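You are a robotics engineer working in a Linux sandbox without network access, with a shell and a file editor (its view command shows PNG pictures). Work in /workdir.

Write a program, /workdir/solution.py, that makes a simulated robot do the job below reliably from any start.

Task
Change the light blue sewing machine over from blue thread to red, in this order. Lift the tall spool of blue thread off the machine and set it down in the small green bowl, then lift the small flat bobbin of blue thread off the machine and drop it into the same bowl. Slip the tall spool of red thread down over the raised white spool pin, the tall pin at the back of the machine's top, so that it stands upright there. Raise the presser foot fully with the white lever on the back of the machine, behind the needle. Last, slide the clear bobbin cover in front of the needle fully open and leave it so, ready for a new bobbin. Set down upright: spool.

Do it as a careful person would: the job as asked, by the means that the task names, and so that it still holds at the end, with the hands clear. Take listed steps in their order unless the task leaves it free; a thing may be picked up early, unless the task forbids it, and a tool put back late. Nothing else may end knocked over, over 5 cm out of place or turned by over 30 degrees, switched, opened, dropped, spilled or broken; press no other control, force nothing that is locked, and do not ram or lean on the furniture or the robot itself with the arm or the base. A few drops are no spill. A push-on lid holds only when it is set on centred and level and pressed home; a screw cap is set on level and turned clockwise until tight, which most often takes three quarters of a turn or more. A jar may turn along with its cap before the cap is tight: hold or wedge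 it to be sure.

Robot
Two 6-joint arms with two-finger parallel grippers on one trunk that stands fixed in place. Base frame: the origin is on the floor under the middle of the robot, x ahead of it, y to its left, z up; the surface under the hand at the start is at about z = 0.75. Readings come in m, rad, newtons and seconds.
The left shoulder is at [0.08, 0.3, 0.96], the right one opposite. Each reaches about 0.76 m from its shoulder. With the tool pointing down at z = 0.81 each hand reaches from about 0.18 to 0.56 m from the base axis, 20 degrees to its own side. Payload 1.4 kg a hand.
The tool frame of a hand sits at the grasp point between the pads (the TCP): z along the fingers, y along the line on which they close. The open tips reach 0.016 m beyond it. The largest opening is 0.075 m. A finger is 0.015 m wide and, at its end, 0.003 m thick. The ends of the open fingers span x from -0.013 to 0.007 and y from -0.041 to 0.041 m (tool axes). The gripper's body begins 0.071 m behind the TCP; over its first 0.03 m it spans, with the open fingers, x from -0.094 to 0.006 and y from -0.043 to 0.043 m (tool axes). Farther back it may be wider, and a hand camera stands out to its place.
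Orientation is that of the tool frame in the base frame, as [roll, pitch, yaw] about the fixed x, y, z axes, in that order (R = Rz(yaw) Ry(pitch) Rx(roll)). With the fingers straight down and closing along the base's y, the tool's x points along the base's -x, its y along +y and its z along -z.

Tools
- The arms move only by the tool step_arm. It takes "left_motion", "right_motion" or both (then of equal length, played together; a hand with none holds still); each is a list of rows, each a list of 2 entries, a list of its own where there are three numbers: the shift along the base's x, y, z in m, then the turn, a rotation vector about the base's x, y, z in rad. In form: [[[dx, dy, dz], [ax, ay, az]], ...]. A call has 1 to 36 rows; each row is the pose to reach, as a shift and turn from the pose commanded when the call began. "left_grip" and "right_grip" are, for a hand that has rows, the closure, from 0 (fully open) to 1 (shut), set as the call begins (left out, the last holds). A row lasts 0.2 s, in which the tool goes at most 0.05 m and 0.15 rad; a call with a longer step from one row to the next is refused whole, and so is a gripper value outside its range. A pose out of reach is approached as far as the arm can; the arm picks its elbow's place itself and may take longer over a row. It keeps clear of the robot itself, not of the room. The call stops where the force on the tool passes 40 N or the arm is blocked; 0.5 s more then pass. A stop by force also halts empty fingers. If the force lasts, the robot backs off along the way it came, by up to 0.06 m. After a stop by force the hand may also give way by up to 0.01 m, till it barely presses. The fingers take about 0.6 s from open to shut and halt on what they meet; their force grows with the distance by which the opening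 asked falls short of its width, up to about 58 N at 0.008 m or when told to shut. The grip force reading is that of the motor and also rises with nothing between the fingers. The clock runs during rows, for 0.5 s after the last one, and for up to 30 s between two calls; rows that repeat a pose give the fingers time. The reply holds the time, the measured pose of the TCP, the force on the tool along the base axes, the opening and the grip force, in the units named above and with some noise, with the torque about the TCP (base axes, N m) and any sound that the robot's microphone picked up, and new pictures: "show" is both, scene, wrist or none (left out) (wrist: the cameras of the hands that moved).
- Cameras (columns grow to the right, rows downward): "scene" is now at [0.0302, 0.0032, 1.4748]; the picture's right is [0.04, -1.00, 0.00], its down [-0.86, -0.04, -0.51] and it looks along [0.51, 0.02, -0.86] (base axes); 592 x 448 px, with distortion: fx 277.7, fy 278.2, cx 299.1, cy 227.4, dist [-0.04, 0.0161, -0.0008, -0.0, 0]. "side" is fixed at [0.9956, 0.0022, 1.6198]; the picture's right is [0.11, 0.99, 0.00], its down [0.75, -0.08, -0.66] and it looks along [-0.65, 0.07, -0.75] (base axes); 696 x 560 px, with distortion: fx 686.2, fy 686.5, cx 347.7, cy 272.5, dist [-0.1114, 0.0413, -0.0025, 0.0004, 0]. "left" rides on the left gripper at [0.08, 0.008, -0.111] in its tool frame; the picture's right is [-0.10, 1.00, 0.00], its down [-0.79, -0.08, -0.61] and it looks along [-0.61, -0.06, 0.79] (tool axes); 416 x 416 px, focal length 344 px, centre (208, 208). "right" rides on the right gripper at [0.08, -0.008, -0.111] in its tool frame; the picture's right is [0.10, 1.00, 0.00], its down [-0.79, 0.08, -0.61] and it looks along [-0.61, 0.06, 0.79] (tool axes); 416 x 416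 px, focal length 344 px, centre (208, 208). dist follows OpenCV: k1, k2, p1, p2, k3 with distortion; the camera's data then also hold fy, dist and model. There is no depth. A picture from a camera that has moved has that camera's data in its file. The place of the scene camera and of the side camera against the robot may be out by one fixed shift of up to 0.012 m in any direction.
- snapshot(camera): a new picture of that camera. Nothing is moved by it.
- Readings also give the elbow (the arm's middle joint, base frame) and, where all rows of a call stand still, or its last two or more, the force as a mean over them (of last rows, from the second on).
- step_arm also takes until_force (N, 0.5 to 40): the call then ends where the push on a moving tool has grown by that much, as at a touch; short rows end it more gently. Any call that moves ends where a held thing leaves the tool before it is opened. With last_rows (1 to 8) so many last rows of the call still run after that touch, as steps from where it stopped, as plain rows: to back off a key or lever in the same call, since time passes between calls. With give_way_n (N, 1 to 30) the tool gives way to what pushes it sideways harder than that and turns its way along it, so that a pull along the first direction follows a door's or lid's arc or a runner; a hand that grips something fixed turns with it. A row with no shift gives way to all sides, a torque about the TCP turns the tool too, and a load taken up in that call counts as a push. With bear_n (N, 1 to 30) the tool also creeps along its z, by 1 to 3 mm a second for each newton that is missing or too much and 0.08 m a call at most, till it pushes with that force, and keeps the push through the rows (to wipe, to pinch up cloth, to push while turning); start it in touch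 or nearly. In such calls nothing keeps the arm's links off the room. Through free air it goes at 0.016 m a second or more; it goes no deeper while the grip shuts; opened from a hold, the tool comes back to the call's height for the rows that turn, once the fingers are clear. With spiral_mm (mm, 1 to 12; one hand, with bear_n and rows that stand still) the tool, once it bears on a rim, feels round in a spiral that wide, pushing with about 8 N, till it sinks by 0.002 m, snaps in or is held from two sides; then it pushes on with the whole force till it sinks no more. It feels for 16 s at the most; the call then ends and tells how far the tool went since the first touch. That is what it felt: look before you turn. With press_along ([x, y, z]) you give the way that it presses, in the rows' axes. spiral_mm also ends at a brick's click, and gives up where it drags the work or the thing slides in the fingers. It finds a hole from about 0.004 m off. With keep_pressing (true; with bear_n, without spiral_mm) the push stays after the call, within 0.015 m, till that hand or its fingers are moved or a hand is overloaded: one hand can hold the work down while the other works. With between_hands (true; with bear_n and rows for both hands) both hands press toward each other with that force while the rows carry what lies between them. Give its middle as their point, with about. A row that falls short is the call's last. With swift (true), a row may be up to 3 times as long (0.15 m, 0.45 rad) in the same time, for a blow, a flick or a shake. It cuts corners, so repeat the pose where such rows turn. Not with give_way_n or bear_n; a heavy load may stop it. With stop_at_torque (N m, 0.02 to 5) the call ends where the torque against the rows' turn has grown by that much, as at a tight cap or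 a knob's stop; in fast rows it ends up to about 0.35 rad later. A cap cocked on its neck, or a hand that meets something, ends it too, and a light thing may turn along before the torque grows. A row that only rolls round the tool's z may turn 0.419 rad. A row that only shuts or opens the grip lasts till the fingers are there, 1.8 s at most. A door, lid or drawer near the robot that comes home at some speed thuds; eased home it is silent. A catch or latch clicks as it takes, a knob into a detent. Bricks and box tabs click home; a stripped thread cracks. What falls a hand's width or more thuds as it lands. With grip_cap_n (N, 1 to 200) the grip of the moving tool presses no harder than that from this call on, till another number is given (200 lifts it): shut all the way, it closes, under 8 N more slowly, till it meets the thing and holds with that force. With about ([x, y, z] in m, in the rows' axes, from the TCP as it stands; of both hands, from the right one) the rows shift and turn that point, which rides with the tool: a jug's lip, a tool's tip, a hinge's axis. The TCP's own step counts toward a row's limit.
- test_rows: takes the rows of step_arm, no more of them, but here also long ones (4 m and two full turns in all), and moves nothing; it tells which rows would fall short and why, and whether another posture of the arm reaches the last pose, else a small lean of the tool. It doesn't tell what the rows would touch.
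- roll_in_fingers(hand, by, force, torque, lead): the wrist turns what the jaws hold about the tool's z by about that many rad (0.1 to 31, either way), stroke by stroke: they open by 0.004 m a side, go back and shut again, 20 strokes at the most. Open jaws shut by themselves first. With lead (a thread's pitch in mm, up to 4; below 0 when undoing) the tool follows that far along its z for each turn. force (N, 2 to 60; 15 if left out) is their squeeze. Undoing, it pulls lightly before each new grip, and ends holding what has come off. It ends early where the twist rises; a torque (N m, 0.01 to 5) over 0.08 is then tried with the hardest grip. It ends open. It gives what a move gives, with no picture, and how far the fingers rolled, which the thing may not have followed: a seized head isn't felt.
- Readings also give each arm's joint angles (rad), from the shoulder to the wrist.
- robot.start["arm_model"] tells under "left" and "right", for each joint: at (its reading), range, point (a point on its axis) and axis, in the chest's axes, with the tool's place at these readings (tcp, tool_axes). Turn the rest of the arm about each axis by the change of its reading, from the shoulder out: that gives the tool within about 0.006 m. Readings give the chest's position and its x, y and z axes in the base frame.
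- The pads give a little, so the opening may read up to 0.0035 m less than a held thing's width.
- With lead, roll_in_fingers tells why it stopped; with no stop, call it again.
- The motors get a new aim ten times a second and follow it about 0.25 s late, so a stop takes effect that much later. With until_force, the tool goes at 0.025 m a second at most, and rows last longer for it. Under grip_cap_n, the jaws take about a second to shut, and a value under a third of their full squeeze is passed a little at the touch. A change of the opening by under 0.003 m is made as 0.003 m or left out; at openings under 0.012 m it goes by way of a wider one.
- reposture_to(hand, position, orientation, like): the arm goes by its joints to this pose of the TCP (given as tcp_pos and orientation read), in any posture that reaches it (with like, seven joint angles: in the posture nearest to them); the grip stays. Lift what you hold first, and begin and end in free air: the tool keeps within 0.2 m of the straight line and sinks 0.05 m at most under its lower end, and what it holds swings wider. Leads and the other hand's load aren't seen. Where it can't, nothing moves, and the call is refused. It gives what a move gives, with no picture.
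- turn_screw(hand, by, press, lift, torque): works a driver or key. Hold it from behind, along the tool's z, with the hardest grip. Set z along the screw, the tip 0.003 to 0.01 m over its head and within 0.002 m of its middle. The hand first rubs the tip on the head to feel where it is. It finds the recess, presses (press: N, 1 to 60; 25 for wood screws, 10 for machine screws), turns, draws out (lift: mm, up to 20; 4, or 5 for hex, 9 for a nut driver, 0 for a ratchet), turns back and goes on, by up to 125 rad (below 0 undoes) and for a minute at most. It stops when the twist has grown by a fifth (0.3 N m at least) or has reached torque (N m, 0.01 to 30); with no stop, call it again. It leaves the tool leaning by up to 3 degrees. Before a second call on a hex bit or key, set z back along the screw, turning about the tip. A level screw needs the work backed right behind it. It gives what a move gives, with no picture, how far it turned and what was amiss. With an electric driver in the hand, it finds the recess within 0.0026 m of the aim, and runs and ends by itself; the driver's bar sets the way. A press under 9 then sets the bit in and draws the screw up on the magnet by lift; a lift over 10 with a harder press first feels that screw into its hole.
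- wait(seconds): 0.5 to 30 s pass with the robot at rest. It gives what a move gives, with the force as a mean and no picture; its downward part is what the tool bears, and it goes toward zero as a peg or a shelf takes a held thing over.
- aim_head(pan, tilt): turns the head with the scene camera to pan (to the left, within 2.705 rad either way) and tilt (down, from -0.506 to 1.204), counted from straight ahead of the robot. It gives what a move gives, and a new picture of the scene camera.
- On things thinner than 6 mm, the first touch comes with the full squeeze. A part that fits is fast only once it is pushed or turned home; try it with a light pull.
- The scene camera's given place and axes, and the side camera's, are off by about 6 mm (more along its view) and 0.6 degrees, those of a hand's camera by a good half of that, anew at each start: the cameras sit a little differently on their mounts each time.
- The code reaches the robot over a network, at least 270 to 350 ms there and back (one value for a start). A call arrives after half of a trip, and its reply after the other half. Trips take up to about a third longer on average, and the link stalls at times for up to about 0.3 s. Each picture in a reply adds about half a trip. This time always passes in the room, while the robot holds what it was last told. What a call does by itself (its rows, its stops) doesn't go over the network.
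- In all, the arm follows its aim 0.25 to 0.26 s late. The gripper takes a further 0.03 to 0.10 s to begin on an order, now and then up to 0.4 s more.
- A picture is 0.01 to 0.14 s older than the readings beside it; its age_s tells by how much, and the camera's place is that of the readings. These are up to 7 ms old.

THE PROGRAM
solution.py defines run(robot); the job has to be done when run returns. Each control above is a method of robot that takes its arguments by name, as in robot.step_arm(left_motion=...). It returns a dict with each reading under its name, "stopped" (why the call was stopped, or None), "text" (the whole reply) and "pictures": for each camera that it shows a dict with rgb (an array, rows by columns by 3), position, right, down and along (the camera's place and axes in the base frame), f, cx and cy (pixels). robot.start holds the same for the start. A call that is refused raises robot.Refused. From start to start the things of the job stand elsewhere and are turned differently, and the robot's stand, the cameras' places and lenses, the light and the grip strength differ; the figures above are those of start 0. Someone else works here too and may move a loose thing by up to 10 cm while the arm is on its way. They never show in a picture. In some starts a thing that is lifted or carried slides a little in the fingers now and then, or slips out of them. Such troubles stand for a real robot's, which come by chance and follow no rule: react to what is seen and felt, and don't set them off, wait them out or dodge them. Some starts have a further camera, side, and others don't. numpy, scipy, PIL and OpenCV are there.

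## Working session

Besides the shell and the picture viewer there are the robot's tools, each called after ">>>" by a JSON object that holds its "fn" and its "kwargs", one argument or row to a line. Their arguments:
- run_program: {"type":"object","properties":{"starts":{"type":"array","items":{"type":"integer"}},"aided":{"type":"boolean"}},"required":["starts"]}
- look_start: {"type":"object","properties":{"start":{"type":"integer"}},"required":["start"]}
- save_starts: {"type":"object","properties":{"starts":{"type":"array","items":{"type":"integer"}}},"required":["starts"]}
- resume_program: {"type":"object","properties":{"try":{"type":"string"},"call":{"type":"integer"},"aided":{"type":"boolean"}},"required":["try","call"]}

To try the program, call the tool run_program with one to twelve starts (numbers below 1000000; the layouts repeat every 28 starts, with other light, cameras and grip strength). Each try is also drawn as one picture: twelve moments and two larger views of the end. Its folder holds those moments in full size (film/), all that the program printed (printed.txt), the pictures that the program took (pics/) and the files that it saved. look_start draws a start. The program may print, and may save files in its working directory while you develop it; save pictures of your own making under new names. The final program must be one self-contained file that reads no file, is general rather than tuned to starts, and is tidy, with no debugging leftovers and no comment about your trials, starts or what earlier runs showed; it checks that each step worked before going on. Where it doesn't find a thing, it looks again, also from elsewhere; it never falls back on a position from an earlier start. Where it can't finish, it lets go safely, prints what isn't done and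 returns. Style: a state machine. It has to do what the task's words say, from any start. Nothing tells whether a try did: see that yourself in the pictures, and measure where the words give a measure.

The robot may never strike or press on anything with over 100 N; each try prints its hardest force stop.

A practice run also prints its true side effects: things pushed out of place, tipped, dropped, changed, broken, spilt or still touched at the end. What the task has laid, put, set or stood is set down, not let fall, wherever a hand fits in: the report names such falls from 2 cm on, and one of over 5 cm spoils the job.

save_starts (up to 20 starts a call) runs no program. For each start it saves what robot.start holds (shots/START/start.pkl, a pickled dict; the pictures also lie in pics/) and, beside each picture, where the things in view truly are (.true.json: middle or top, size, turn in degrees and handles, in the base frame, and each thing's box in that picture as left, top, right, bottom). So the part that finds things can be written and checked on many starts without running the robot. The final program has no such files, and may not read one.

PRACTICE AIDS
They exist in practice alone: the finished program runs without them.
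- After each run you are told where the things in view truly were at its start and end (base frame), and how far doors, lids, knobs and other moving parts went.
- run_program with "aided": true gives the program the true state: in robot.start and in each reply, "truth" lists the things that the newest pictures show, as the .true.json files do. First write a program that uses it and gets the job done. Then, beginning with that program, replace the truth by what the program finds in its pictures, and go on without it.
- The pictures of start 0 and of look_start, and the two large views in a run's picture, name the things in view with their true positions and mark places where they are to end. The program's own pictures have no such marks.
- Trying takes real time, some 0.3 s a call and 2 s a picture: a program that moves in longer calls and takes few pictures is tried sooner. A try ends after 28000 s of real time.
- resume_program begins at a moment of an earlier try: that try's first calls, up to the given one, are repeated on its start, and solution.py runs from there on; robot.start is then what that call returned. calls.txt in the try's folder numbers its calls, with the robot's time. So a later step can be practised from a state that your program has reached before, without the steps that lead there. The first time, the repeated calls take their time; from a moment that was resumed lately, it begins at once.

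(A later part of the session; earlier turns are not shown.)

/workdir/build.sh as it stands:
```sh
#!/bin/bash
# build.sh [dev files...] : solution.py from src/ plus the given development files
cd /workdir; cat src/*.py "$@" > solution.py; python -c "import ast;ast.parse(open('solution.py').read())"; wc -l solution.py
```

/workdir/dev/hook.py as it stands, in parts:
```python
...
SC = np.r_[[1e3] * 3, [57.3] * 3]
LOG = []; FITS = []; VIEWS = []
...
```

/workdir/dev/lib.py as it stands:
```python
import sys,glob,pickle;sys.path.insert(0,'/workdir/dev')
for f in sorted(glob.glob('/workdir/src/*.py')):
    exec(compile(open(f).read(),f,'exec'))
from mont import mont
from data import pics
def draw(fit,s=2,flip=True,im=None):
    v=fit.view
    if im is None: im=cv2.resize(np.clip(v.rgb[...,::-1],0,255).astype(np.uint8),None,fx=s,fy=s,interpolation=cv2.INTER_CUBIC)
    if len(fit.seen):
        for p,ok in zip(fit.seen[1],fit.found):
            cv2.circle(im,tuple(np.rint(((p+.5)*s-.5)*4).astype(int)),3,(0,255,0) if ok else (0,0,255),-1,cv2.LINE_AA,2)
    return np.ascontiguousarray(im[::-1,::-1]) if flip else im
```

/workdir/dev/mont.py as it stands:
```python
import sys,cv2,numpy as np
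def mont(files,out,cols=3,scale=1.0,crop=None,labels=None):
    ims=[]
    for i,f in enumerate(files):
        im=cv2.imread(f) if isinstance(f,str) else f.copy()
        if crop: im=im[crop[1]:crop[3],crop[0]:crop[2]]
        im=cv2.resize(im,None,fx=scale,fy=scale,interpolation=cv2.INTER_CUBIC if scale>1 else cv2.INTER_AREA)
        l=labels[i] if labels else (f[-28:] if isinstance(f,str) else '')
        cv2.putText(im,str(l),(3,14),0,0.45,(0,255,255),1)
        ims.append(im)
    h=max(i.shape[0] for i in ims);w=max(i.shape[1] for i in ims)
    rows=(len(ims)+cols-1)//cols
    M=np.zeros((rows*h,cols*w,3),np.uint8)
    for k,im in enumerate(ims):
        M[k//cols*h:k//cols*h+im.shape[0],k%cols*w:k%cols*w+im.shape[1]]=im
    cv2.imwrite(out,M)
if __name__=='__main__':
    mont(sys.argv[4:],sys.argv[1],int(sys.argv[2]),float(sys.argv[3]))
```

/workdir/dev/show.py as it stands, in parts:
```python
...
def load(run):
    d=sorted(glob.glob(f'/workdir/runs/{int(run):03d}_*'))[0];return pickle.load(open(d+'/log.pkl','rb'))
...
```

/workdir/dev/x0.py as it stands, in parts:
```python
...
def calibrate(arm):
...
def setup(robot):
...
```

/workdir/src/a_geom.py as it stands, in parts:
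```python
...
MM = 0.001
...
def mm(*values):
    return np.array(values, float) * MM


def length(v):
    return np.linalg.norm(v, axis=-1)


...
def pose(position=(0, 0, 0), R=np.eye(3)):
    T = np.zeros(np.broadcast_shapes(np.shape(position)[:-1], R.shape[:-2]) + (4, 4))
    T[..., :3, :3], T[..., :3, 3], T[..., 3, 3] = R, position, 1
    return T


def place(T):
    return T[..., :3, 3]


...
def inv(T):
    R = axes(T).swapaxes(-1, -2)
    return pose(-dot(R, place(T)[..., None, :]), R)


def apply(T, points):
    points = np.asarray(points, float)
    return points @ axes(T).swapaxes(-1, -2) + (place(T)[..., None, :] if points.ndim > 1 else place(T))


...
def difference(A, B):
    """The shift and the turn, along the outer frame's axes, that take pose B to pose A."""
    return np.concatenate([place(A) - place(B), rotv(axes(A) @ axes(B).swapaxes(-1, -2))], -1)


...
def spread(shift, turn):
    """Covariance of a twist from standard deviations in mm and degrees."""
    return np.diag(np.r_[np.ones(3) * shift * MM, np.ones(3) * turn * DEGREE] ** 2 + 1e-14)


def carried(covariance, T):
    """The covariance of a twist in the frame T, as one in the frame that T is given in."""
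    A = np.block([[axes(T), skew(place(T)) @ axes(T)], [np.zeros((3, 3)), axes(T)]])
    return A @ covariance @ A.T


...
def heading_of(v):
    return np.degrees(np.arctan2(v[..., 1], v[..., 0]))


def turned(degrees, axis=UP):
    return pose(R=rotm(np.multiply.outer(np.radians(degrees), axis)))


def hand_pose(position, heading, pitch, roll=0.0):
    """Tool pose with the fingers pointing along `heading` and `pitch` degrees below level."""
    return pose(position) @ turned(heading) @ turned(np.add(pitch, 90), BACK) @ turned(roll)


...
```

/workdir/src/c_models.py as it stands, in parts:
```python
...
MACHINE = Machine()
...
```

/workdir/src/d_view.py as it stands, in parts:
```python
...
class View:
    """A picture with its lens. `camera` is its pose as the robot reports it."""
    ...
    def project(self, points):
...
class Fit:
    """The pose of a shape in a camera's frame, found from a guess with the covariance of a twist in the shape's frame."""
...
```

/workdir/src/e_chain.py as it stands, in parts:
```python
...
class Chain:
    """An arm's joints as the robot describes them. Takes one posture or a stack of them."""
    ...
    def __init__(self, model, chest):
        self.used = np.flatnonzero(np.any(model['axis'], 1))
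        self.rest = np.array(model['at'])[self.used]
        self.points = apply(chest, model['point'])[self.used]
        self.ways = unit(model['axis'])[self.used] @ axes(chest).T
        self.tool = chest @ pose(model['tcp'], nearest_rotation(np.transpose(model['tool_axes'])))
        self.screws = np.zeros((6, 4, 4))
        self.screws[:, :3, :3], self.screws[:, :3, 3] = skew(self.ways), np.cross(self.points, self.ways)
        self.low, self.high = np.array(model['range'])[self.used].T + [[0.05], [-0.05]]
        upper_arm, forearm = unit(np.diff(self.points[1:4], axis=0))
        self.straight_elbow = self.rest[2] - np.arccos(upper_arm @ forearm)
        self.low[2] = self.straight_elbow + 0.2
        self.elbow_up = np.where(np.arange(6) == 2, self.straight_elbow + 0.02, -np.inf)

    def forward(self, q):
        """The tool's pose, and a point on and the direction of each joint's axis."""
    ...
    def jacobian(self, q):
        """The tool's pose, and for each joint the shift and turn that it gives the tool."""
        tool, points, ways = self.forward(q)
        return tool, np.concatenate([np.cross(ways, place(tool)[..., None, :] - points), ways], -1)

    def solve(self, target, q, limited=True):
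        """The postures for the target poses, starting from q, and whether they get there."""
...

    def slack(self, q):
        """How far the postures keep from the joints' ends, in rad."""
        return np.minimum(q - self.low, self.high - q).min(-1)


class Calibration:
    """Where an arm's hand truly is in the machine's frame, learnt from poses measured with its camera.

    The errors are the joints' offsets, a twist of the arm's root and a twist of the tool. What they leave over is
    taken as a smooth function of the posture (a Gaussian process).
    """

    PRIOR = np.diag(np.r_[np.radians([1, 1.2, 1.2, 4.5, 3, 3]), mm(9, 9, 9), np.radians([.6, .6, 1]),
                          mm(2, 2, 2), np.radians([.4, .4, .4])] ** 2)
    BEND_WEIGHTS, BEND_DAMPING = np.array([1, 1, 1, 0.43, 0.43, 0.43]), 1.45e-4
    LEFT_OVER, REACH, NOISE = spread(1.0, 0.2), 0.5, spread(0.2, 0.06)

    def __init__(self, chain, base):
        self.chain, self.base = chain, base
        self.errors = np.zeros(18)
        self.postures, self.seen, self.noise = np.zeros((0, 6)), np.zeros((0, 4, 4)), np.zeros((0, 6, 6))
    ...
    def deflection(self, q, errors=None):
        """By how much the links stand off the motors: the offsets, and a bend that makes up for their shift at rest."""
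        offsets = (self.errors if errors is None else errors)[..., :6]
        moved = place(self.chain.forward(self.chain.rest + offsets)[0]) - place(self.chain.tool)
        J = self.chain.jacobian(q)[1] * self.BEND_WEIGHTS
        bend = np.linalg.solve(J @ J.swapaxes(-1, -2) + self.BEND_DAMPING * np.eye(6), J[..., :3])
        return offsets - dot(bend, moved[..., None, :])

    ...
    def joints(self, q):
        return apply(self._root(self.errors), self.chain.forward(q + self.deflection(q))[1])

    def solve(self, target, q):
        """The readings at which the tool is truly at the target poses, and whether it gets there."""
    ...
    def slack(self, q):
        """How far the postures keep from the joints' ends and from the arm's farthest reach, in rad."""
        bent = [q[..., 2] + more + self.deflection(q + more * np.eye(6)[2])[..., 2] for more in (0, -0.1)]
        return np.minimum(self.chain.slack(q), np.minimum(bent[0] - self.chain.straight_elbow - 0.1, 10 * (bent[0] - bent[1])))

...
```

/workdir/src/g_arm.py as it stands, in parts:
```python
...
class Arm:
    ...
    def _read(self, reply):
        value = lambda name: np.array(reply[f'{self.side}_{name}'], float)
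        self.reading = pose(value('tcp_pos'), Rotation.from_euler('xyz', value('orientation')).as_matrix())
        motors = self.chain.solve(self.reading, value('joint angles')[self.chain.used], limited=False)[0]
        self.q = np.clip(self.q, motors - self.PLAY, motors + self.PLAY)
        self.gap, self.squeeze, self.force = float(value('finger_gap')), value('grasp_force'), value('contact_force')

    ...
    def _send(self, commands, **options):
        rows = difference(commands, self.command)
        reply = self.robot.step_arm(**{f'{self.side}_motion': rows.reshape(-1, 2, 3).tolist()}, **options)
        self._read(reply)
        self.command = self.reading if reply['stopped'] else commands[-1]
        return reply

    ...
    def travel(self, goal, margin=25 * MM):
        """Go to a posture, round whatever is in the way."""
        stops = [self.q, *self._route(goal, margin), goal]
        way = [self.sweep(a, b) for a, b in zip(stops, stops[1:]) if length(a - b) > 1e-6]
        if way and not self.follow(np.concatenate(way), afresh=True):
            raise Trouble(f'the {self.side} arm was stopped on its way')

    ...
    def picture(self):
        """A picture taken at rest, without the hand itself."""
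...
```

```bash
cd /workdir/dev; cat data.py ls.py; cat > lay.py <<'EOF'
from lib import *
import json
def layout(s):
    T={}
    for f in glob.glob(f'/workdir/shots/{s}/pics/*.true.json'):
        J=json.load(open(f))
        for t in (J if isinstance(J,list) else J['things']): T.setdefault(t['name'],[]).append(t)
    return T
EOF
cat > /tmp/t.py <<'EOF'
from lay import *
T=layout(0)
for k,v in T.items(): print(k,len(v),str(v[0])[:330])
EOF
python < /tmp/t.py
```

```text
import pickle,numpy as np,cv2
def pics(run):
    L=pickle.load(open(f'/workdir/runs/{run}/log.pkl','rb'));out=[]
    for e in L:
        for c,p in e['o'].get('pictures',{}).items(): out.append(dict(cam=c,p=p,o=e['o'],tag=e.get('tag','')))
    return out
def up(p): return np.ascontiguousarray(p['rgb'][::-1,::-1,::-1])
import json,glob,pickle,numpy as np
for s in range(40):
    try: st=pickle.load(open(f'shots/{s}/start.pkl','rb'))
    except Exception as e: continue
    T=[]
    for f in glob.glob(f'shots/{s}/pics/*.true.json'):
        for t in json.load(open(f))['things']:
            k=(t['name'],tuple(t.get('centre',t.get('top'))))
            if k not in [x[0] for x in T]: T.append((k,t))
    print('==',s,list(st['pictures'].keys()), np.round(st['chest position'],3) if 'chest position' in st else '')
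    for k,t in sorted(T,key=lambda x:x[0]):
        if t['name'] in('sewing machine','small bowl','thread spool','wound bobbin'):
            print('   ',t['name'],t['centre'],t['size'],t['yaw'])
    if s==0:
        for k,v in st.items():
            if k!='pictures': print(k,v)
thread spool 8 {'name': 'thread spool', 'centre': [0.6, 0.117, 1.008], 'size': [0.026, 0.026, 0.044], 'yaw': 0.0, 'tilt': 0, 'foot_top_z': [0.986, 1.03], 'box': [405, 335, 434, 379]}
small bowl 4 {'name': 'small bowl', 'centre': [0.316, -0.1, 0.773], 'size': [0.12, 0.117, 0.046], 'yaw': 160.0, 'tilt': 0, 'foot_top_z': [0.75, 0.796], 'box': [197, 265, 276, 332]}
wound bobbin 8 {'name': 'wound bobbin', 'centre': [0.62, 0.094, 0.996], 'size': [0.02, 0.02, 0.012], 'yaw': 0.0, 'tilt': 0, 'foot_top_z': [0.99, 1.001], 'box': [390, 371, 410, 393]}
spool pin seat 4 {'name': 'spool pin seat', 'top': [0.6, 0.117, 0.986], 'size': [0.03, 0.03], 'yaw': 0.0}
presser foot lever 4 {'name': 'presser foot lever', 'centre': [0.451, 0.159, 0.885], 'handles': [[0.451, 0.165, 0.88]], 'moves': 'turns', 'axis': [1.0, 0.0, 0.0], 'pivot': [0.451, 0.133, 0.9], 'now': -0.0, 'shut_open': [0.0, 55.0], 'box': [421, 309, 435, 322]}
bobbin cover 4 {'name': 'bobbin cover', 'centre': [0.453, 0.059, 0.816], 'handles': [[0.453, 0.043, 0.817]], 'moves': 'slides', 'axis': [0.0, -1.0, 0.0], 'now': 0.0, 'shut_open': [0.0, 0.034]}
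empty bobbin 4 {'name': 'empty bobbin', 'centre': [0.495, -0.2, 0.756], 'size': [0.02, 0.02, 0.012], 'yaw': 0.0, 'tilt': 0, 'foot_top_z': [0.75, 0.762], 'box': [162, 407, 178, 424]}
presser foot 4 {'name': 'presser foot', 'centre': [0.45, 0.112, 0.843], 'moves': 'slides', 'axis': [0.0, 0.0, 1.0], 'now': -0.0, 'shut_open': [0.0, 0.008]}
dotted cotton patch 4 {'name': 'dotted cotton patch', 'centre': [0.552, -0.336, 0.751], 'corners': [[0.612, -0.251, 0.751], [0.485, -0.258, 0.752], [0.489, -0.424, 0.751], [0.617, -0.418, 0.751]], 'top_z': 0.752, 'own_corners': [[0.489, -0.424, 0.751], [0.617, -0.418, 0.751], [0.612, -0.251, 0.751], [0.485, -0.258, 0.752]], 'lies_open': 1.0, 'box': [
sewing machine 4 {'name': 'sewing machine', 'centre': [0.523, 0.087, 0.875], 'size': [0.272, 0.109, 0.251], 'yaw': 0.0, 'tilt': 0, 'foot_top_z': [0.75, 1.001], 'box': [329, 240, 444, 513]}
tension dial 4 {'name': 'tension dial', 'centre': [0.467, 0.046, 0.954], 'handles': [[0.467, 0.034, 0.954]], 'moves': 'turns', 'axis': [1.0, 0.0, 0.0], 'pivot': [0.467, 0.046, 0.954], 'now': 80.0, 'shut_open': [0.0, 160.0], 'box': [330, 291, 334, 305]}
button 4 {'name': 'button', 'centre': [0.55, -0.51, 0.752], 'size': [0.022, 0.021, 0.004], 'yaw': 160.0, 'tilt': 0, 'foot_top_z': [0.75, 0.754]}
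spool pin 4 {'name': 'spool pin', 'centre': [0.6, 0.117, 1.01], 'handles': [[0.6, 0.117, 1.026]], 'moves': 'slides', 'axis': [0.0, 0.0, 1.0], 'now': 0.032, 'shut_open': [0.0, 0.032], 'box': [418, 343, 424, 348]}
stitch dial 4 {'name': 'stitch dial', 'centre': [0.524, 0.03, 0.947], 'handles': [[0.524, 0.029, 0.947]], 'moves': 'turns', 'axis': [0.0, 1.0, 0.0], 'pivot': [0.524, 0.035, 0.947], 'now': 40.0, 'shut_open': [0.0, 280.0], 'box': [323, 317, 340, 361]}
```

```bash
cd /workdir/dev; cat >> lay.py <<'EOF'
def truth(s):
    T=layout(s);top=np.array(T['spool pin seat'][0]['top']) if 'spool pin seat' in T else None
    m=T['sewing machine'][0];R=turned(m['yaw'])
    if top is None: top=np.array(m['centre'])+apply(R,mm(77,30,111))
    M=pose((top[0],top[1],0.75))@R
    sp=[apply(inv(M),t['centre']) for t in T['thread spool']]
    red=[p for p in sp if p[1]>0.03 and p[2]<0.1]
    return dict(M=M,bowl=apply(inv(M),T['small bowl'][0]['centre']),red=red[0] if red else None)
def start(s): return pickle.load(open(f'/workdir/shots/{s}/start.pkl','rb'))
def chain(st,side): return Chain(st['arm_model'][side], pose(st['chest position'], np.transpose(st['chest axes'])))
EOF
cd ..; python - <<'EOF'
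p='src/e_chain.py';s=open(p).read()
s=s.replace("self.chain.straight_elbow - 0.1, 10","self.chain.straight_elbow - 0.22, 10")
open(p,'w').write(s)
EOF
cd dev; cat > /tmp/t.py <<'EOF'
from lay import *
np.set_printoptions(linewidth=220, suppress=True, precision=0)
st=start(0)
for s in range(28):
    t=truth(s);M=t['M'];out=f"{s:2d} pin {place(M)[:2].round(3).tolist()} red {t['red'][:2]*1e3} bowl {t['bowl'][:2]*1e3}"
    for name,side,pt in (('pinL','left',mm(0,0,262)),('pinR','right',mm(0,0,262)),('red','left',t['red']+[0,0,.008])):
        r=[]
        for off in (-8,-4,0,8):
            ch=chain(st,side);cal=Calibration(ch,inv(M));cal.errors[3]=np.radians(off)
            nat=heading_of(pt-cal.joints(ch.rest)[0]);p=np.arange(-10,80,2.)
            q,ok=cal.solve(hand_pose(pt,nat+0*p,p),ch.rest)
            r.append('%d..%d'%(p[ok].min(),p[ok].max()) if ok.any() else '--')
        out+=f' | {name} '+' '.join(f'{x:7s}' for x in r)
    print(out)
EOF
python < /tmp/t.py
```

```text
 0 pin [0.6, 0.117] red [ 25. 113.] bowl [-284. -217.] | pinL -10..40 -10..48 -10..52 -10..52 | pinR -10..14 -10..24 -10..28 -10..28 | red -8..56  -2..64  2..70   10..70 
 1 pin [0.65, -0.033] red [ 23. 119.] bowl [-351. -103.] | pinL -10..14 -10..24 -10..28 -10..28 | pinR -10..22 -10..30 -10..36 -10..36 | red -10..34 -10..44 -10..50 0..50  
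 2 pin [0.65, -0.033] red [ 63. 145.] bowl [-363.  -23.] | pinL -10..14 -10..24 -10..28 -10..28 | pinR -10..22 -10..30 -10..36 -10..36 | red -10..20 -10..34 -10..42 -4..42 
 3 pin [0.65, -0.083] red [24. 54.] bowl [-360. -107.] | pinL -10..6  -10..16 -10..22 -10..22 | pinR -10..28 -10..36 -10..40 -10..40 | red -2..12  -10..30 -10..36 -8..36 
 4 pin [0.554, 0.436] red [ 55. 140.] bowl [-317. -154.] | pinL -10..52 -10..60 -10..62 -10..62 | pinR --      --      --      --      | red 2..70   6..78   10..78  16..78 
 5 pin [0.65, -0.083] red [ 36. 106.] bowl [-350.   23.] | pinL -10..6  -10..16 -10..22 -10..22 | pinR -10..28 -10..36 -10..40 -10..40 | red -10..20 -10..34 -10..40 -4..40 
 6 pin [0.65, -0.083] red [19. 82.] bowl [-244. -169.] | pinL -10..6  -10..16 -10..22 -10..22 | pinR -10..28 -10..36 -10..40 -10..40 | red -10..22 -10..36 -10..42 -4..42 
 7 pin [0.65, 0.017] red [ 27. 118.] bowl [-328. -182.] | pinL -10..22 -10..30 -10..34 -10..34 | pinR -10..18 -10..26 -10..30 -10..30 | red -10..36 -10..46 -8..52  2..52  
 8 pin [0.65, -0.033] red [ 41. 149.] bowl [-344.  -70.] | pinL -10..14 -10..24 -10..28 -10..28 | pinR -10..22 -10..30 -10..36 -10..36 | red -10..30 -10..42 -10..48 0..48  
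 9 pin [0.65, -0.033] red [41. 51.] bowl [-318. -145.] | pinL -10..14 -10..24 -10..28 -10..28 | pinR -10..22 -10..30 -10..36 -10..36 | red -6..14  -10..30 -10..38 -6..38 
10 pin [0.65, -0.033] red [ 63. 147.] bowl [-315. -156.] | pinL -10..14 -10..24 -10..28 -10..28 | pinR -10..22 -10..30 -10..36 -10..36 | red -10..20 -10..34 -10..42 -4..42 
11 pin [0.65, -0.083] red [ 67. 147.] bowl [-362. -126.] | pinL -10..6  -10..16 -10..22 -10..22 | pinR -10..28 -10..36 -10..40 -10..40 | red --      -10..28 -10..36 -8..36 
12 pin [0.65, 0.017] red [ 45. 116.] bowl [-310. -218.] | pinL -10..22 -10..30 -10..34 -10..34 | pinR -10..18 -10..26 -10..30 -10..30 | red -10..30 -10..42 -10..48 0..48  
13 pin [0.65, 0.017] red [ 20. 135.] bowl [-262. -172.] | pinL -10..22 -10..30 -10..34 -10..34 | pinR -10..18 -10..26 -10..30 -10..30 | red -10..40 -10..50 -6..56  4..56  
14 pin [0.7, 0.017] red [ 39. 126.] bowl [-317. -102.] | pinL -10..6  -10..16 -10..22 -10..22 | pinR -10..-2 -10..12 -10..18 -10..18 | red --      -10..28 -10..36 -8..36 
15 pin [0.65, -0.033] red [ 24. 133.] bowl [-360.  -41.] | pinL -10..14 -10..24 -10..28 -10..28 | pinR -10..22 -10..30 -10..36 -10..36 | red -10..34 -10..44 -10..50 2..50  
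16 pin [0.65, -0.083] red [ 60. 138.] bowl [-313.  -29.] | pinL -10..6  -10..16 -10..22 -10..22 | pinR -10..28 -10..36 -10..40 -10..40 | red -2..10  -10..30 -10..38 -6..38 
17 pin [0.65, 0.017] red [43. 65.] bowl [-313.   -8.] | pinL -10..22 -10..30 -10..34 -10..34 | pinR -10..18 -10..26 -10..30 -10..30 | red -10..26 -10..38 -10..44 -2..44 
18 pin [0.65, -0.033] red [ 18. 154.] bowl [-338. -132.] | pinL -10..14 -10..24 -10..28 -10..28 | pinR -10..22 -10..30 -10..36 -10..36 | red -10..38 -10..48 -6..54  4..54  
19 pin [0.7, 0.017] red [ 62. 120.] bowl [-342.  -75.] | pinL -10..6  -10..16 -10..22 -10..22 | pinR -10..-2 -10..12 -10..18 -10..18 | red --      -8..14  -10..28 -10..28
20 pin [0.7, -0.033] red [41. 79.] bowl [-363. -194.] | pinL -10..-10 -10..10 -10..16 -10..16 | pinR -10..8  -10..18 -10..24 -10..24 | red --      -2..10  -10..26 -10..26
21 pin [0.65, -0.083] red [ 18. 102.] bowl [-332.  -31.] | pinL -10..6  -10..16 -10..22 -10..22 | pinR -10..28 -10..36 -10..40 -10..40 | red -10..26 -10..38 -10..44 -2..44 
22 pin [0.65, -0.033] red [29. 68.] bowl [-337.  -38.] | pinL -10..14 -10..24 -10..28 -10..28 | pinR -10..22 -10..30 -10..36 -10..36 | red -10..24 -10..36 -10..44 -2..44 
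23 pin [0.7, -0.033] red [ 35. 117.] bowl [-323.  -38.] | pinL -10..-10 -10..10 -10..16 -10..16 | pinR -10..8  -10..18 -10..24 -10..24 | red --      -10..22 -10..32 -10..32
24 pin [0.65, 0.017] red [15. 88.] bowl [-309.   17.] | pinL -10..22 -10..30 -10..34 -10..34 | pinR -10..18 -10..26 -10..30 -10..30 | red -10..38 -10..48 -8..54  2..54  
25 pin [0.65, -0.083] red [ 29. 104.] bowl [-288. -163.] | pinL -10..6  -10..16 -10..22 -10..22 | pinR -10..28 -10..36 -10..40 -10..40 | red -10..22 -10..36 -10..42 -4..42 
26 pin [0.65, -0.083] red [ 23. 107.] bowl [-334.  -45.] | pinL -10..6  -10..16 -10..22 -10..22 | pinR -10..28 -10..36 -10..40 -10..40 | red -10..26 -10..38 -10..44 -2..44 
27 pin [0.7, 0.017] red [53. 71.] bowl [-337.  -44.] | pinL -10..6  -10..16 -10..22 -10..22 | pinR -10..-2 -10..12 -10..18 -10..18 | red --      -4..12  -10..26 -10..26
```

```bash
cd /workdir; python - <<'EOF'
p='src/g_arm.py';s=open(p).read()
s=s.replace('''        motors = self.chain.solve(self.reading, value('joint angles')[self.chain.used], limited=False)[0]
''','''        motors = self.chain.sharpened(value('joint angles')[self.chain.used], self.reading)
''')
open(p,'w').write(s)
p='src/e_chain.py';s=open(p).read()
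s=s.replace('''    def slack(self, q):
        """How far the postures keep from the joints' ends, in rad."""''','''    def sharpened(self, q, reading):
        """Coarse joint readings, bettered by the finer reading of the tool's pose."""
        tool, J = self.jacobian(q)
        J = J * self.WEIGHTS
        return q + np.linalg.solve(J @ J.T + 1e-3 * np.eye(6), J @ (difference(reading, tool) * self.WEIGHTS))

    def slack(self, q):
        """How far the postures keep from the joints' ends, in rad."""''')
open(p,'w').write(s)
EOF
cat > dev/x2.py <<'EOF'
def probe(arm, tag='', wait=0):
    if wait: arm.robot.wait(seconds=wait)
    view = arm.picture()
    fit = Fit(view, MACHINE, inv(view.camera), carried(spread(8, 1.5), arm.tool))
    d = difference(inv(arm.camera @ fit.pose), arm.tool)
    FITS[-1]['q'] = arm.q
    print('#%d' % (len(LOG) - 1), tag, 'q', np.array2string(arm.q, precision=3), 'd3 %.0f' % np.degrees(arm.calibration.deflection(arm.q)[2]), fit.count, '%.2f' % fit.share, 'off', d * SC,
          'cmd-read', difference(arm.command, arm.reading)[:3] * 1e3, 'F', arm.force)

def run(robot):
    arms, room = setup(robot)
    a = arms[0]
    home = a.q
    calibrate(a)
    print('straight', a.chain.straight_elbow)
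    post_ = lambda j3: np.array((0.35, 0.98 - (j3 - 0.53) * 0.49, j3, 1.0 - 0.51 * (j3 - 0.53), 1.57 - 0.5, -0.6))
    a.travel(post_(0.7))
    for j3 in (0.6, 0.5, 0.45, 0.4, 0.36, 0.33, 0.30, 0.28, 0.26, 0.30, 0.34, 0.38, 0.45, 0.6):
        way = np.linspace(a.chain.solve(a.command, a.q, limited=False)[0], post_(j3), 8)[1:]
        a._send(a.chain.forward(way)[0])
        probe(a, 'want %.2f' % j3, wait=4)
    a.travel(home)
EOF
./build.sh dev/x0.py dev/x2.py dev/hook.py
```

```text
1139 solution.py
```

>>> {"fn": "run_program", "kwargs": {
  "starts": [26],
  "aided": true
}}

```text
start 26: the program ran to its end; ended at 171 s after 56 calls; force stops 0; side effects: none; picture: runs/010_start26/film.png
truly, at the start (base frame, m): thread spool middle [0.65, -0.083, 1.008], turned 0.0 degrees; small bowl middle [0.316, -0.128, 0.773], turned -114.0 degrees; wound bobbin middle [0.67, -0.106, 0.996], turned 0.0 degrees; thread spool middle [0.673, 0.024, 0.772], turned 31.0 degrees; spool pin seat top [0.65, -0.083, 0.986], turned 0.0 degrees; presser foot lever middle [0.501, -0.041, 0.885], turned to -0.0 degrees (shut 0.0, open 55.0); bobbin cover middle [0.503, -0.141, 0.816], slid to 0.0 (shut 0.0, open 0.034); wound bobbin middle [0.535, -0.28, 0.756], turned 0.0 degrees; empty bobbin middle [0.545, -0.4, 0.756], turned 0.0 degrees; stitch dial middle [0.574, -0.17, 0.947], turned to 40.0 degrees (shut 0.0, open 280.0); presser foot middle [0.5, -0.088, 0.843], slid to -0.0 (shut 0.0, open 0.008); sewing machine middle [0.573, -0.113, 0.875], turned 0.0 degrees; dotted cotton patch middle [0.602, -0.536, 0.751], its own corners [[0.539, -0.624, 0.751], [0.667, -0.618, 0.751], [0.662, -0.451, 0.751], [0.535, -0.458, 0.752]], 100% lying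 open; power switch middle [0.713, -0.141, 0.853], slid to -0.0 (shut 0.0, open 0.01); thread spool middle [0.725, -0.39, 0.772], turned 0.0 degrees; pedal plug middle [0.718, -0.135, 0.809], turned 90.0 degrees
truly, at the end (base frame, m): thread spool middle [0.65, -0.083, 1.008], turned 0.0 degrees; small bowl middle [0.316, -0.128, 0.773], turned -114.0 degrees; wound bobbin middle [0.67, -0.106, 0.996], turned 0.0 degrees; thread spool middle [0.673, 0.024, 0.772], turned 31.0 degrees; spool pin seat top [0.65, -0.083, 0.986], turned 0.0 degrees; presser foot lever middle [0.501, -0.041, 0.885], turned to -0.0 degrees (shut 0.0, open 55.0); bobbin cover middle [0.503, -0.141, 0.816], slid to 0.0 (shut 0.0, open 0.034); tension dial middle [0.517, -0.154, 0.954], turned to 80.0 degrees (shut 0.0, open 160.0); stitch dial middle [0.574, -0.17, 0.947], turned to 40.0 degrees (shut 0.0, open 280.0); needle bar middle [0.502, -0.101, 0.873], slid to 0.0003 (shut 0.0, open 0.022); presser foot middle [0.5, -0.088, 0.843], slid to -0.0 (shut 0.0, open 0.008); wound bobbin middle [0.535, -0.28, 0.756], turned 0.0 degrees; sewing machine middle [0.573, -0.113, 0.875], turned 0.0 degrees; empty bobbin middle [0.545, -0.4, 0.756], turned 0.0 degrees; reverse lever middle [0.655, -0.163, 0.851], slid to -0.0 (shut 0.0, open 0.012)
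truly, parts that move: presser foot lever turns from 0 (shut) to 55 (open) degrees: -0 at the start, -0 to -0 on the way, -0 at the end; bobbin cover slides from 0 (shut) to 34 (open) mm: 0 at the start, 0 to 0 on the way, 0 at the end; stitch dial turns from 0 (shut) to 280 (open) degrees: 40 at the start, 40 to 40 on the way, 40 at the end; presser foot slides from 0 (shut) to 8 (open) mm: -0 at the start, -0 to -0 on the way, -0 at the end; power switch slides from 0 (shut) to 10 (open) mm: -0 at the start, -0 to -0 on the way, -0 at the end; handwheel turns from 0 (shut) to 360 (open) degrees: -0 at the start, -0 to -0 on the way, -0 at the end; winder spindle turns from 0 (shut) to 360 (open) degrees: -0 at the start, -0 to -0 on the way, -0 at the end; needle bar slides from 0 (shut) to 22 (open) mm: 0.3 at the start, 0.3 to 0.3 on the way, 0.3 at the end
   79.9  253.7] h-42 p58
view 0.0 -1.0 0.0
  #11 left fit 350 0.85 ok moved [-0.7  1.2  0.2 -0.   0.1  0.1] at [-178.2  113.7  167.5] h-55 p39
left offsets [ 0.5  0.1 -0.1 -6.8 -0.1 -0.5] [-1.3 -7.2  3.5  0.1 -0.  -0.2] [ 0.4 -0.1 -0.3  0.1  0.  -0. ]
straight 0.2404748886138357
#15 want 0.60 q [ 0.351  0.954  0.579  0.979  1.071 -0.6  ] d3 28 269 0.88 off [ 0.7 -1.1  0.5  0.1  0.1 -0. ] cmd-read [ 0.1  0.4 -0.8] F [ 2.9 -1.4  1.7]
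#18 want 0.50 q [ 0.351  0.998  0.514  1.013  1.072 -0.6  ] d3 32 263 0.78 off [-1.2 -0.1 -0.6 -0.   0.  -0.1] cmd-read [ 1.2 -0.5  6.6] F [-0.3 -0.5 -0.7]
#21 want 0.45 q [ 0.351  1.012  0.483  1.028  1.071 -0.6  ] d3 35 262 0.79 off [-0.3 -0.5 -0.  -0.  -0.   0. ] cmd-read [ 1.6 -0.4  6.1] F [ 6.1 -1.   1.8]
#24 want 0.40 q [ 0.351  1.053  0.431  1.058  1.071 -0.599] d3 39 276 0.82 off [-2.   0.  -1.1 -0.  -0.1  0.1] cmd-read [ 1.8 -0.8 14.9] F [ 9.3 -3.1  0.8]
#27 want 0.36 q [ 0.351  1.071  0.403  1.076  1.072 -0.598] d3 41 282 0.82 off [-2.  -0.3  2.  -0.3 -0.7  0.1] cmd-read [ 3.2 -0.2 18. ] F [-2.7  1.6 -2.3]
#30 want 0.33 q [ 0.351  1.071  0.387  1.08   1.071 -0.599] d3 41 277 0.82 off [-6.8  1.7 -3.1 -0.1 -0.3  0.2] cmd-read [ 1.9 -0.7 13. ] F [ 6.8 -2.4  1.3]
#33 want 0.30 q [ 0.351  1.091  0.353  1.097  1.072 -0.598] d3 41 294 0.84 off [-12.9   4.2  -6.4  -0.3  -0.3   0.1] cmd-read [ 1.7 -0.5 14.9] F [ 6.4 -2.  -1. ]
#36 want 0.28 q [ 0.351  1.089  0.354  1.097  1.072 -0.598] d3 41 303 0.85 off [-12.9   4.1  -6.4  -0.2  -0.4   0.2] cmd-read [ 1.9 -0.9 14.4] F [ 6.  -2.5  0.4]
#39 want 0.26 q [ 0.351  1.088  0.355  1.097  1.071 -0.6  ] d3 41 296 0.84 off [-13.1   4.5  -6.5  -0.3  -0.3   0.2] cmd-read [ 1.9 -0.7 13.8] F [ 5.1 -1.9  0.2]
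#42 want 0.30 q [ 0.351  1.086  0.358  1.094  1.072 -0.598] d3 41 301 0.85 off [-12.8   4.5  -6.4  -0.2  -0.3   0.1] cmd-read [ 1.7 -0.7 13.3] F [ 5.1 -2.9 -0.5]
#45 want 0.34 q [ 0.351  1.085  0.358  1.095  1.072 -0.598] d3 41 294 0.84 off [-12.8   4.5  -6.4  -0.2  -0.3   0.1] cmd-read [ 1.5 -0.7 12.5] F [ 4.9 -1.5 -0.5]
#48 want 0.38 q [ 0.351  1.014  0.431  1.045  1.072 -0.6  ] d3 38 279 0.81 off [-7.9  2.5 -4.3 -0.1 -0.1 -0. ] cmd-read [-0.3 -0.7 -8.3] F [-10.    3.7  -1.9]
#51 want 0.45 q [ 0.351  1.002  0.465  1.028  1.071 -0.6  ] d3 36 277 0.85 off [-4.5  1.4 -2.6 -0.1 -0.1  0. ] cmd-read [-0.8 -0.2 -6.1] F [-9.1  3.7 -4.1]
#54 want 0.60 q [ 0.351  0.924  0.622  0.948  1.071 -0.6  ] d3 25 270 0.89 off [-0.6  0.3 -0.3  0.1  0.   0. ] cmd-read [-0.3 -0.5 -5.9] F [-11.3   2.9  -3.7]
```

```bash
cd /workdir; cat runs/010_start26/printed.txt
```

```text
machine [645.3 -93.8 753.2  -0.    0.   -0.7]
view 0.0 -1.0 0.0
  #5 left fit 254 0.90 ok moved [-10.5 -20.9  17.4  -3.8  -5.6  -1.2] at [-270.5  133.2  294.5] h-44 p53
view 0.0 -1.0 0.0
  #7 left fit 386 0.87 ok moved [ 0.5 -1.3 -0.7  0.2  0.3 -0.1] at [-130.1  163.1  208. ] h-66 p48
view 0.0 -8.0 30.0
  #9 left fit 266 0.84 ok moved [-0.4 -0.8 -0.2 -0.1  0.  -0.1] at [-262.7   79.9  253.7] h-42 p58
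view 0.0 -1.0 0.0
  #11 left fit 350 0.85 ok moved [-0.7  1.2  0.2 -0.   0.1  0.1] at [-178.2  113.7  167.5] h-55 p39
left offsets [ 0.5  0.1 -0.1 -6.8 -0.1 -0.5] [-1.3 -7.2  3.5  0.1 -0.  -0.2] [ 0.4 -0.1 -0.3  0.1  0.  -0. ]
straight 0.2404748886138357
#15 want 0.60 q [ 0.351  0.954  0.579  0.979  1.071 -0.6  ] d3 28 269 0.88 off [ 0.7 -1.1  0.5  0.1  0.1 -0. ] cmd-read [ 0.1  0.4 -0.8] F [ 2.9 -1.4  1.7]
#18 want 0.50 q [ 0.351  0.998  0.514  1.013  1.072 -0.6  ] d3 32 263 0.78 off [-1.2 -0.1 -0.6 -0.   0.  -0.1] cmd-read [ 1.2 -0.5  6.6] F [-0.3 -0.5 -0.7]
#21 want 0.45 q [ 0.351  1.012  0.483  1.028  1.071 -0.6  ] d3 35 262 0.79 off [-0.3 -0.5 -0.  -0.  -0.   0. ] cmd-read [ 1.6 -0.4  6.1] F [ 6.1 -1.   1.8]
#24 want 0.40 q [ 0.351  1.053  0.431  1.058  1.071 -0.599] d3 39 276 0.82 off [-2.   0.  -1.1 -0.  -0.1  0.1] cmd-read [ 1.8 -0.8 14.9] F [ 9.3 -3.1  0.8]
#27 want 0.36 q [ 0.351  1.071  0.403  1.076  1.072 -0.598] d3 41 282 0.82 off [-2.  -0.3  2.  -0.3 -0.7  0.1] cmd-read [ 3.2 -0.2 18. ] F [-2.7  1.6 -2.3]
#30 want 0.33 q [ 0.351  1.071  0.387  1.08   1.071 -0.599] d3 41 277 0.82 off [-6.8  1.7 -3.1 -0.1 -0.3  0.2] cmd-read [ 1.9 -0.7 13. ] F [ 6.8 -2.4  1.3]
#33 want 0.30 q [ 0.351  1.091  0.353  1.097  1.072 -0.598] d3 41 294 0.84 off [-12.9   4.2  -6.4  -0.3  -0.3   0.1] cmd-read [ 1.7 -0.5 14.9] F [ 6.4 -2.  -1. ]
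#36 want 0.28 q [ 0.351  1.089  0.354  1.097  1.072 -0.598] d3 41 303 0.85 off [-12.9   4.1  -6.4  -0.2  -0.4   0.2] cmd-read [ 1.9 -0.9 14.4] F [ 6.  -2.5  0.4]
#39 want 0.26 q [ 0.351  1.088  0.355  1.097  1.071 -0.6  ] d3 41 296 0.84 off [-13.1   4.5  -6.5  -0.3  -0.3   0.2] cmd-read [ 1.9 -0.7 13.8] F [ 5.1 -1.9  0.2]
#42 want 0.30 q [ 0.351  1.086  0.358  1.094  1.072 -0.598] d3 41 301 0.85 off [-12.8   4.5  -6.4  -0.2  -0.3   0.1] cmd-read [ 1.7 -0.7 13.3] F [ 5.1 -2.9 -0.5]
#45 want 0.34 q [ 0.351  1.085  0.358  1.095  1.072 -0.598] d3 41 294 0.84 off [-12.8   4.5  -6.4  -0.2  -0.3   0.1] cmd-read [ 1.5 -0.7 12.5] F [ 4.9 -1.5 -0.5]
#48 want 0.38 q [ 0.351  1.014  0.431  1.045  1.072 -0.6  ] d3 38 279 0.81 off [-7.9  2.5 -4.3 -0.1 -0.1 -0. ] cmd-read [-0.3 -0.7 -8.3] F [-10.    3.7  -1.9]
#51 want 0.45 q [ 0.351  1.002  0.465  1.028  1.071 -0.6  ] d3 36 277 0.85 off [-4.5  1.4 -2.6 -0.1 -0.1  0. ] cmd-read [-0.8 -0.2 -6.1] F [-9.1  3.7 -4.1]
#54 want 0.60 q [ 0.351  0.924  0.622  0.948  1.071 -0.6  ] d3 25 270 0.89 off [-0.6  0.3 -0.3  0.1  0.   0. ] cmd-read [-0.3 -0.5 -5.9] F [-11.3   2.9  -3.7]
```

```bash
cd /workdir; python - <<'EOF'
p='src/e_chain.py';s=open(p).read()
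s=s.replace("self.low[2] = self.straight_elbow + 0.2\n","self.low[2] = self.straight_elbow + 0.3\n")
s=s.replace("np.radians([1, 1.2, 1.2, 4.5, 3, 3])","np.radians([.6, .6, .6, 4.5, 2, 2.5])")
open(p,'w').write(s)
EOF
cd dev; cat > /tmp/t.py <<'EOF'
from show import *
D=load(7)
def crop(D,call,pt,half,out=400):
    V=[v for v in D['views'] if v['call']==call][0];c,p=picture(D,call);v=View(p)
    u=v.project(apply(inv(V['camera']),pt));d=length(apply(inv(V['camera']),pt));h=half*MM/d*344
    A=np.array([[-2*h/out,0,u[0]+h],[0,-2*h/out,u[1]+h]])
    return cv2.warpAffine(p['rgb'][...,::-1].copy(),A,(out,out),flags=cv2.INTER_CUBIC|cv2.WARP_INVERSE_MAP)
ims=[crop(D,13,mm(5,-5,258),40),crop(D,32,mm(12,-12,255),40),crop(D,19,mm(23,107,22),40),crop(D,9,mm(5,-5,258),45),crop(D,15,mm(-149,40,135),35),crop(D,36,mm(-147,-65,66),35),crop(D,34,mm(-147,-65,66),35),crop(D,11,mm(-149,40,135),40)]
mont(ims,'/tmp/m.png',4)
EOF
python < /tmp/t.py; cat >> show.py <<'EOF'
def crop(D,call,pt,half,out=400,fits=False):
    V=[v for v in D['views'] if v['call']==call][0];c,p=picture(D,call);v=View(p)
    u=v.project(apply(inv(V['camera']),pt));d=length(apply(inv(V['camera']),pt));h=half*MM/d*344
    A=np.array([[-2*h/out,0,u[0]+h],[0,-2*h/out,u[1]+h]])
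    im=cv2.warpAffine(p['rgb'][...,::-1].copy(),A,(out,out),flags=cv2.INTER_CUBIC|cv2.WARP_INVERSE_MAP)
    for f in D['fits'] if fits else ():
        if f['call']==call:
            for px,ok in zip(f['pixels'],f['found']): cv2.circle(im,tuple(np.rint((u+h-px)*out/2/h*4).astype(int)),4,(0,255,0) if ok else (0,0,255),-1,cv2.LINE_AA,2)
    return im
EOF
```

```text
(no output)
```

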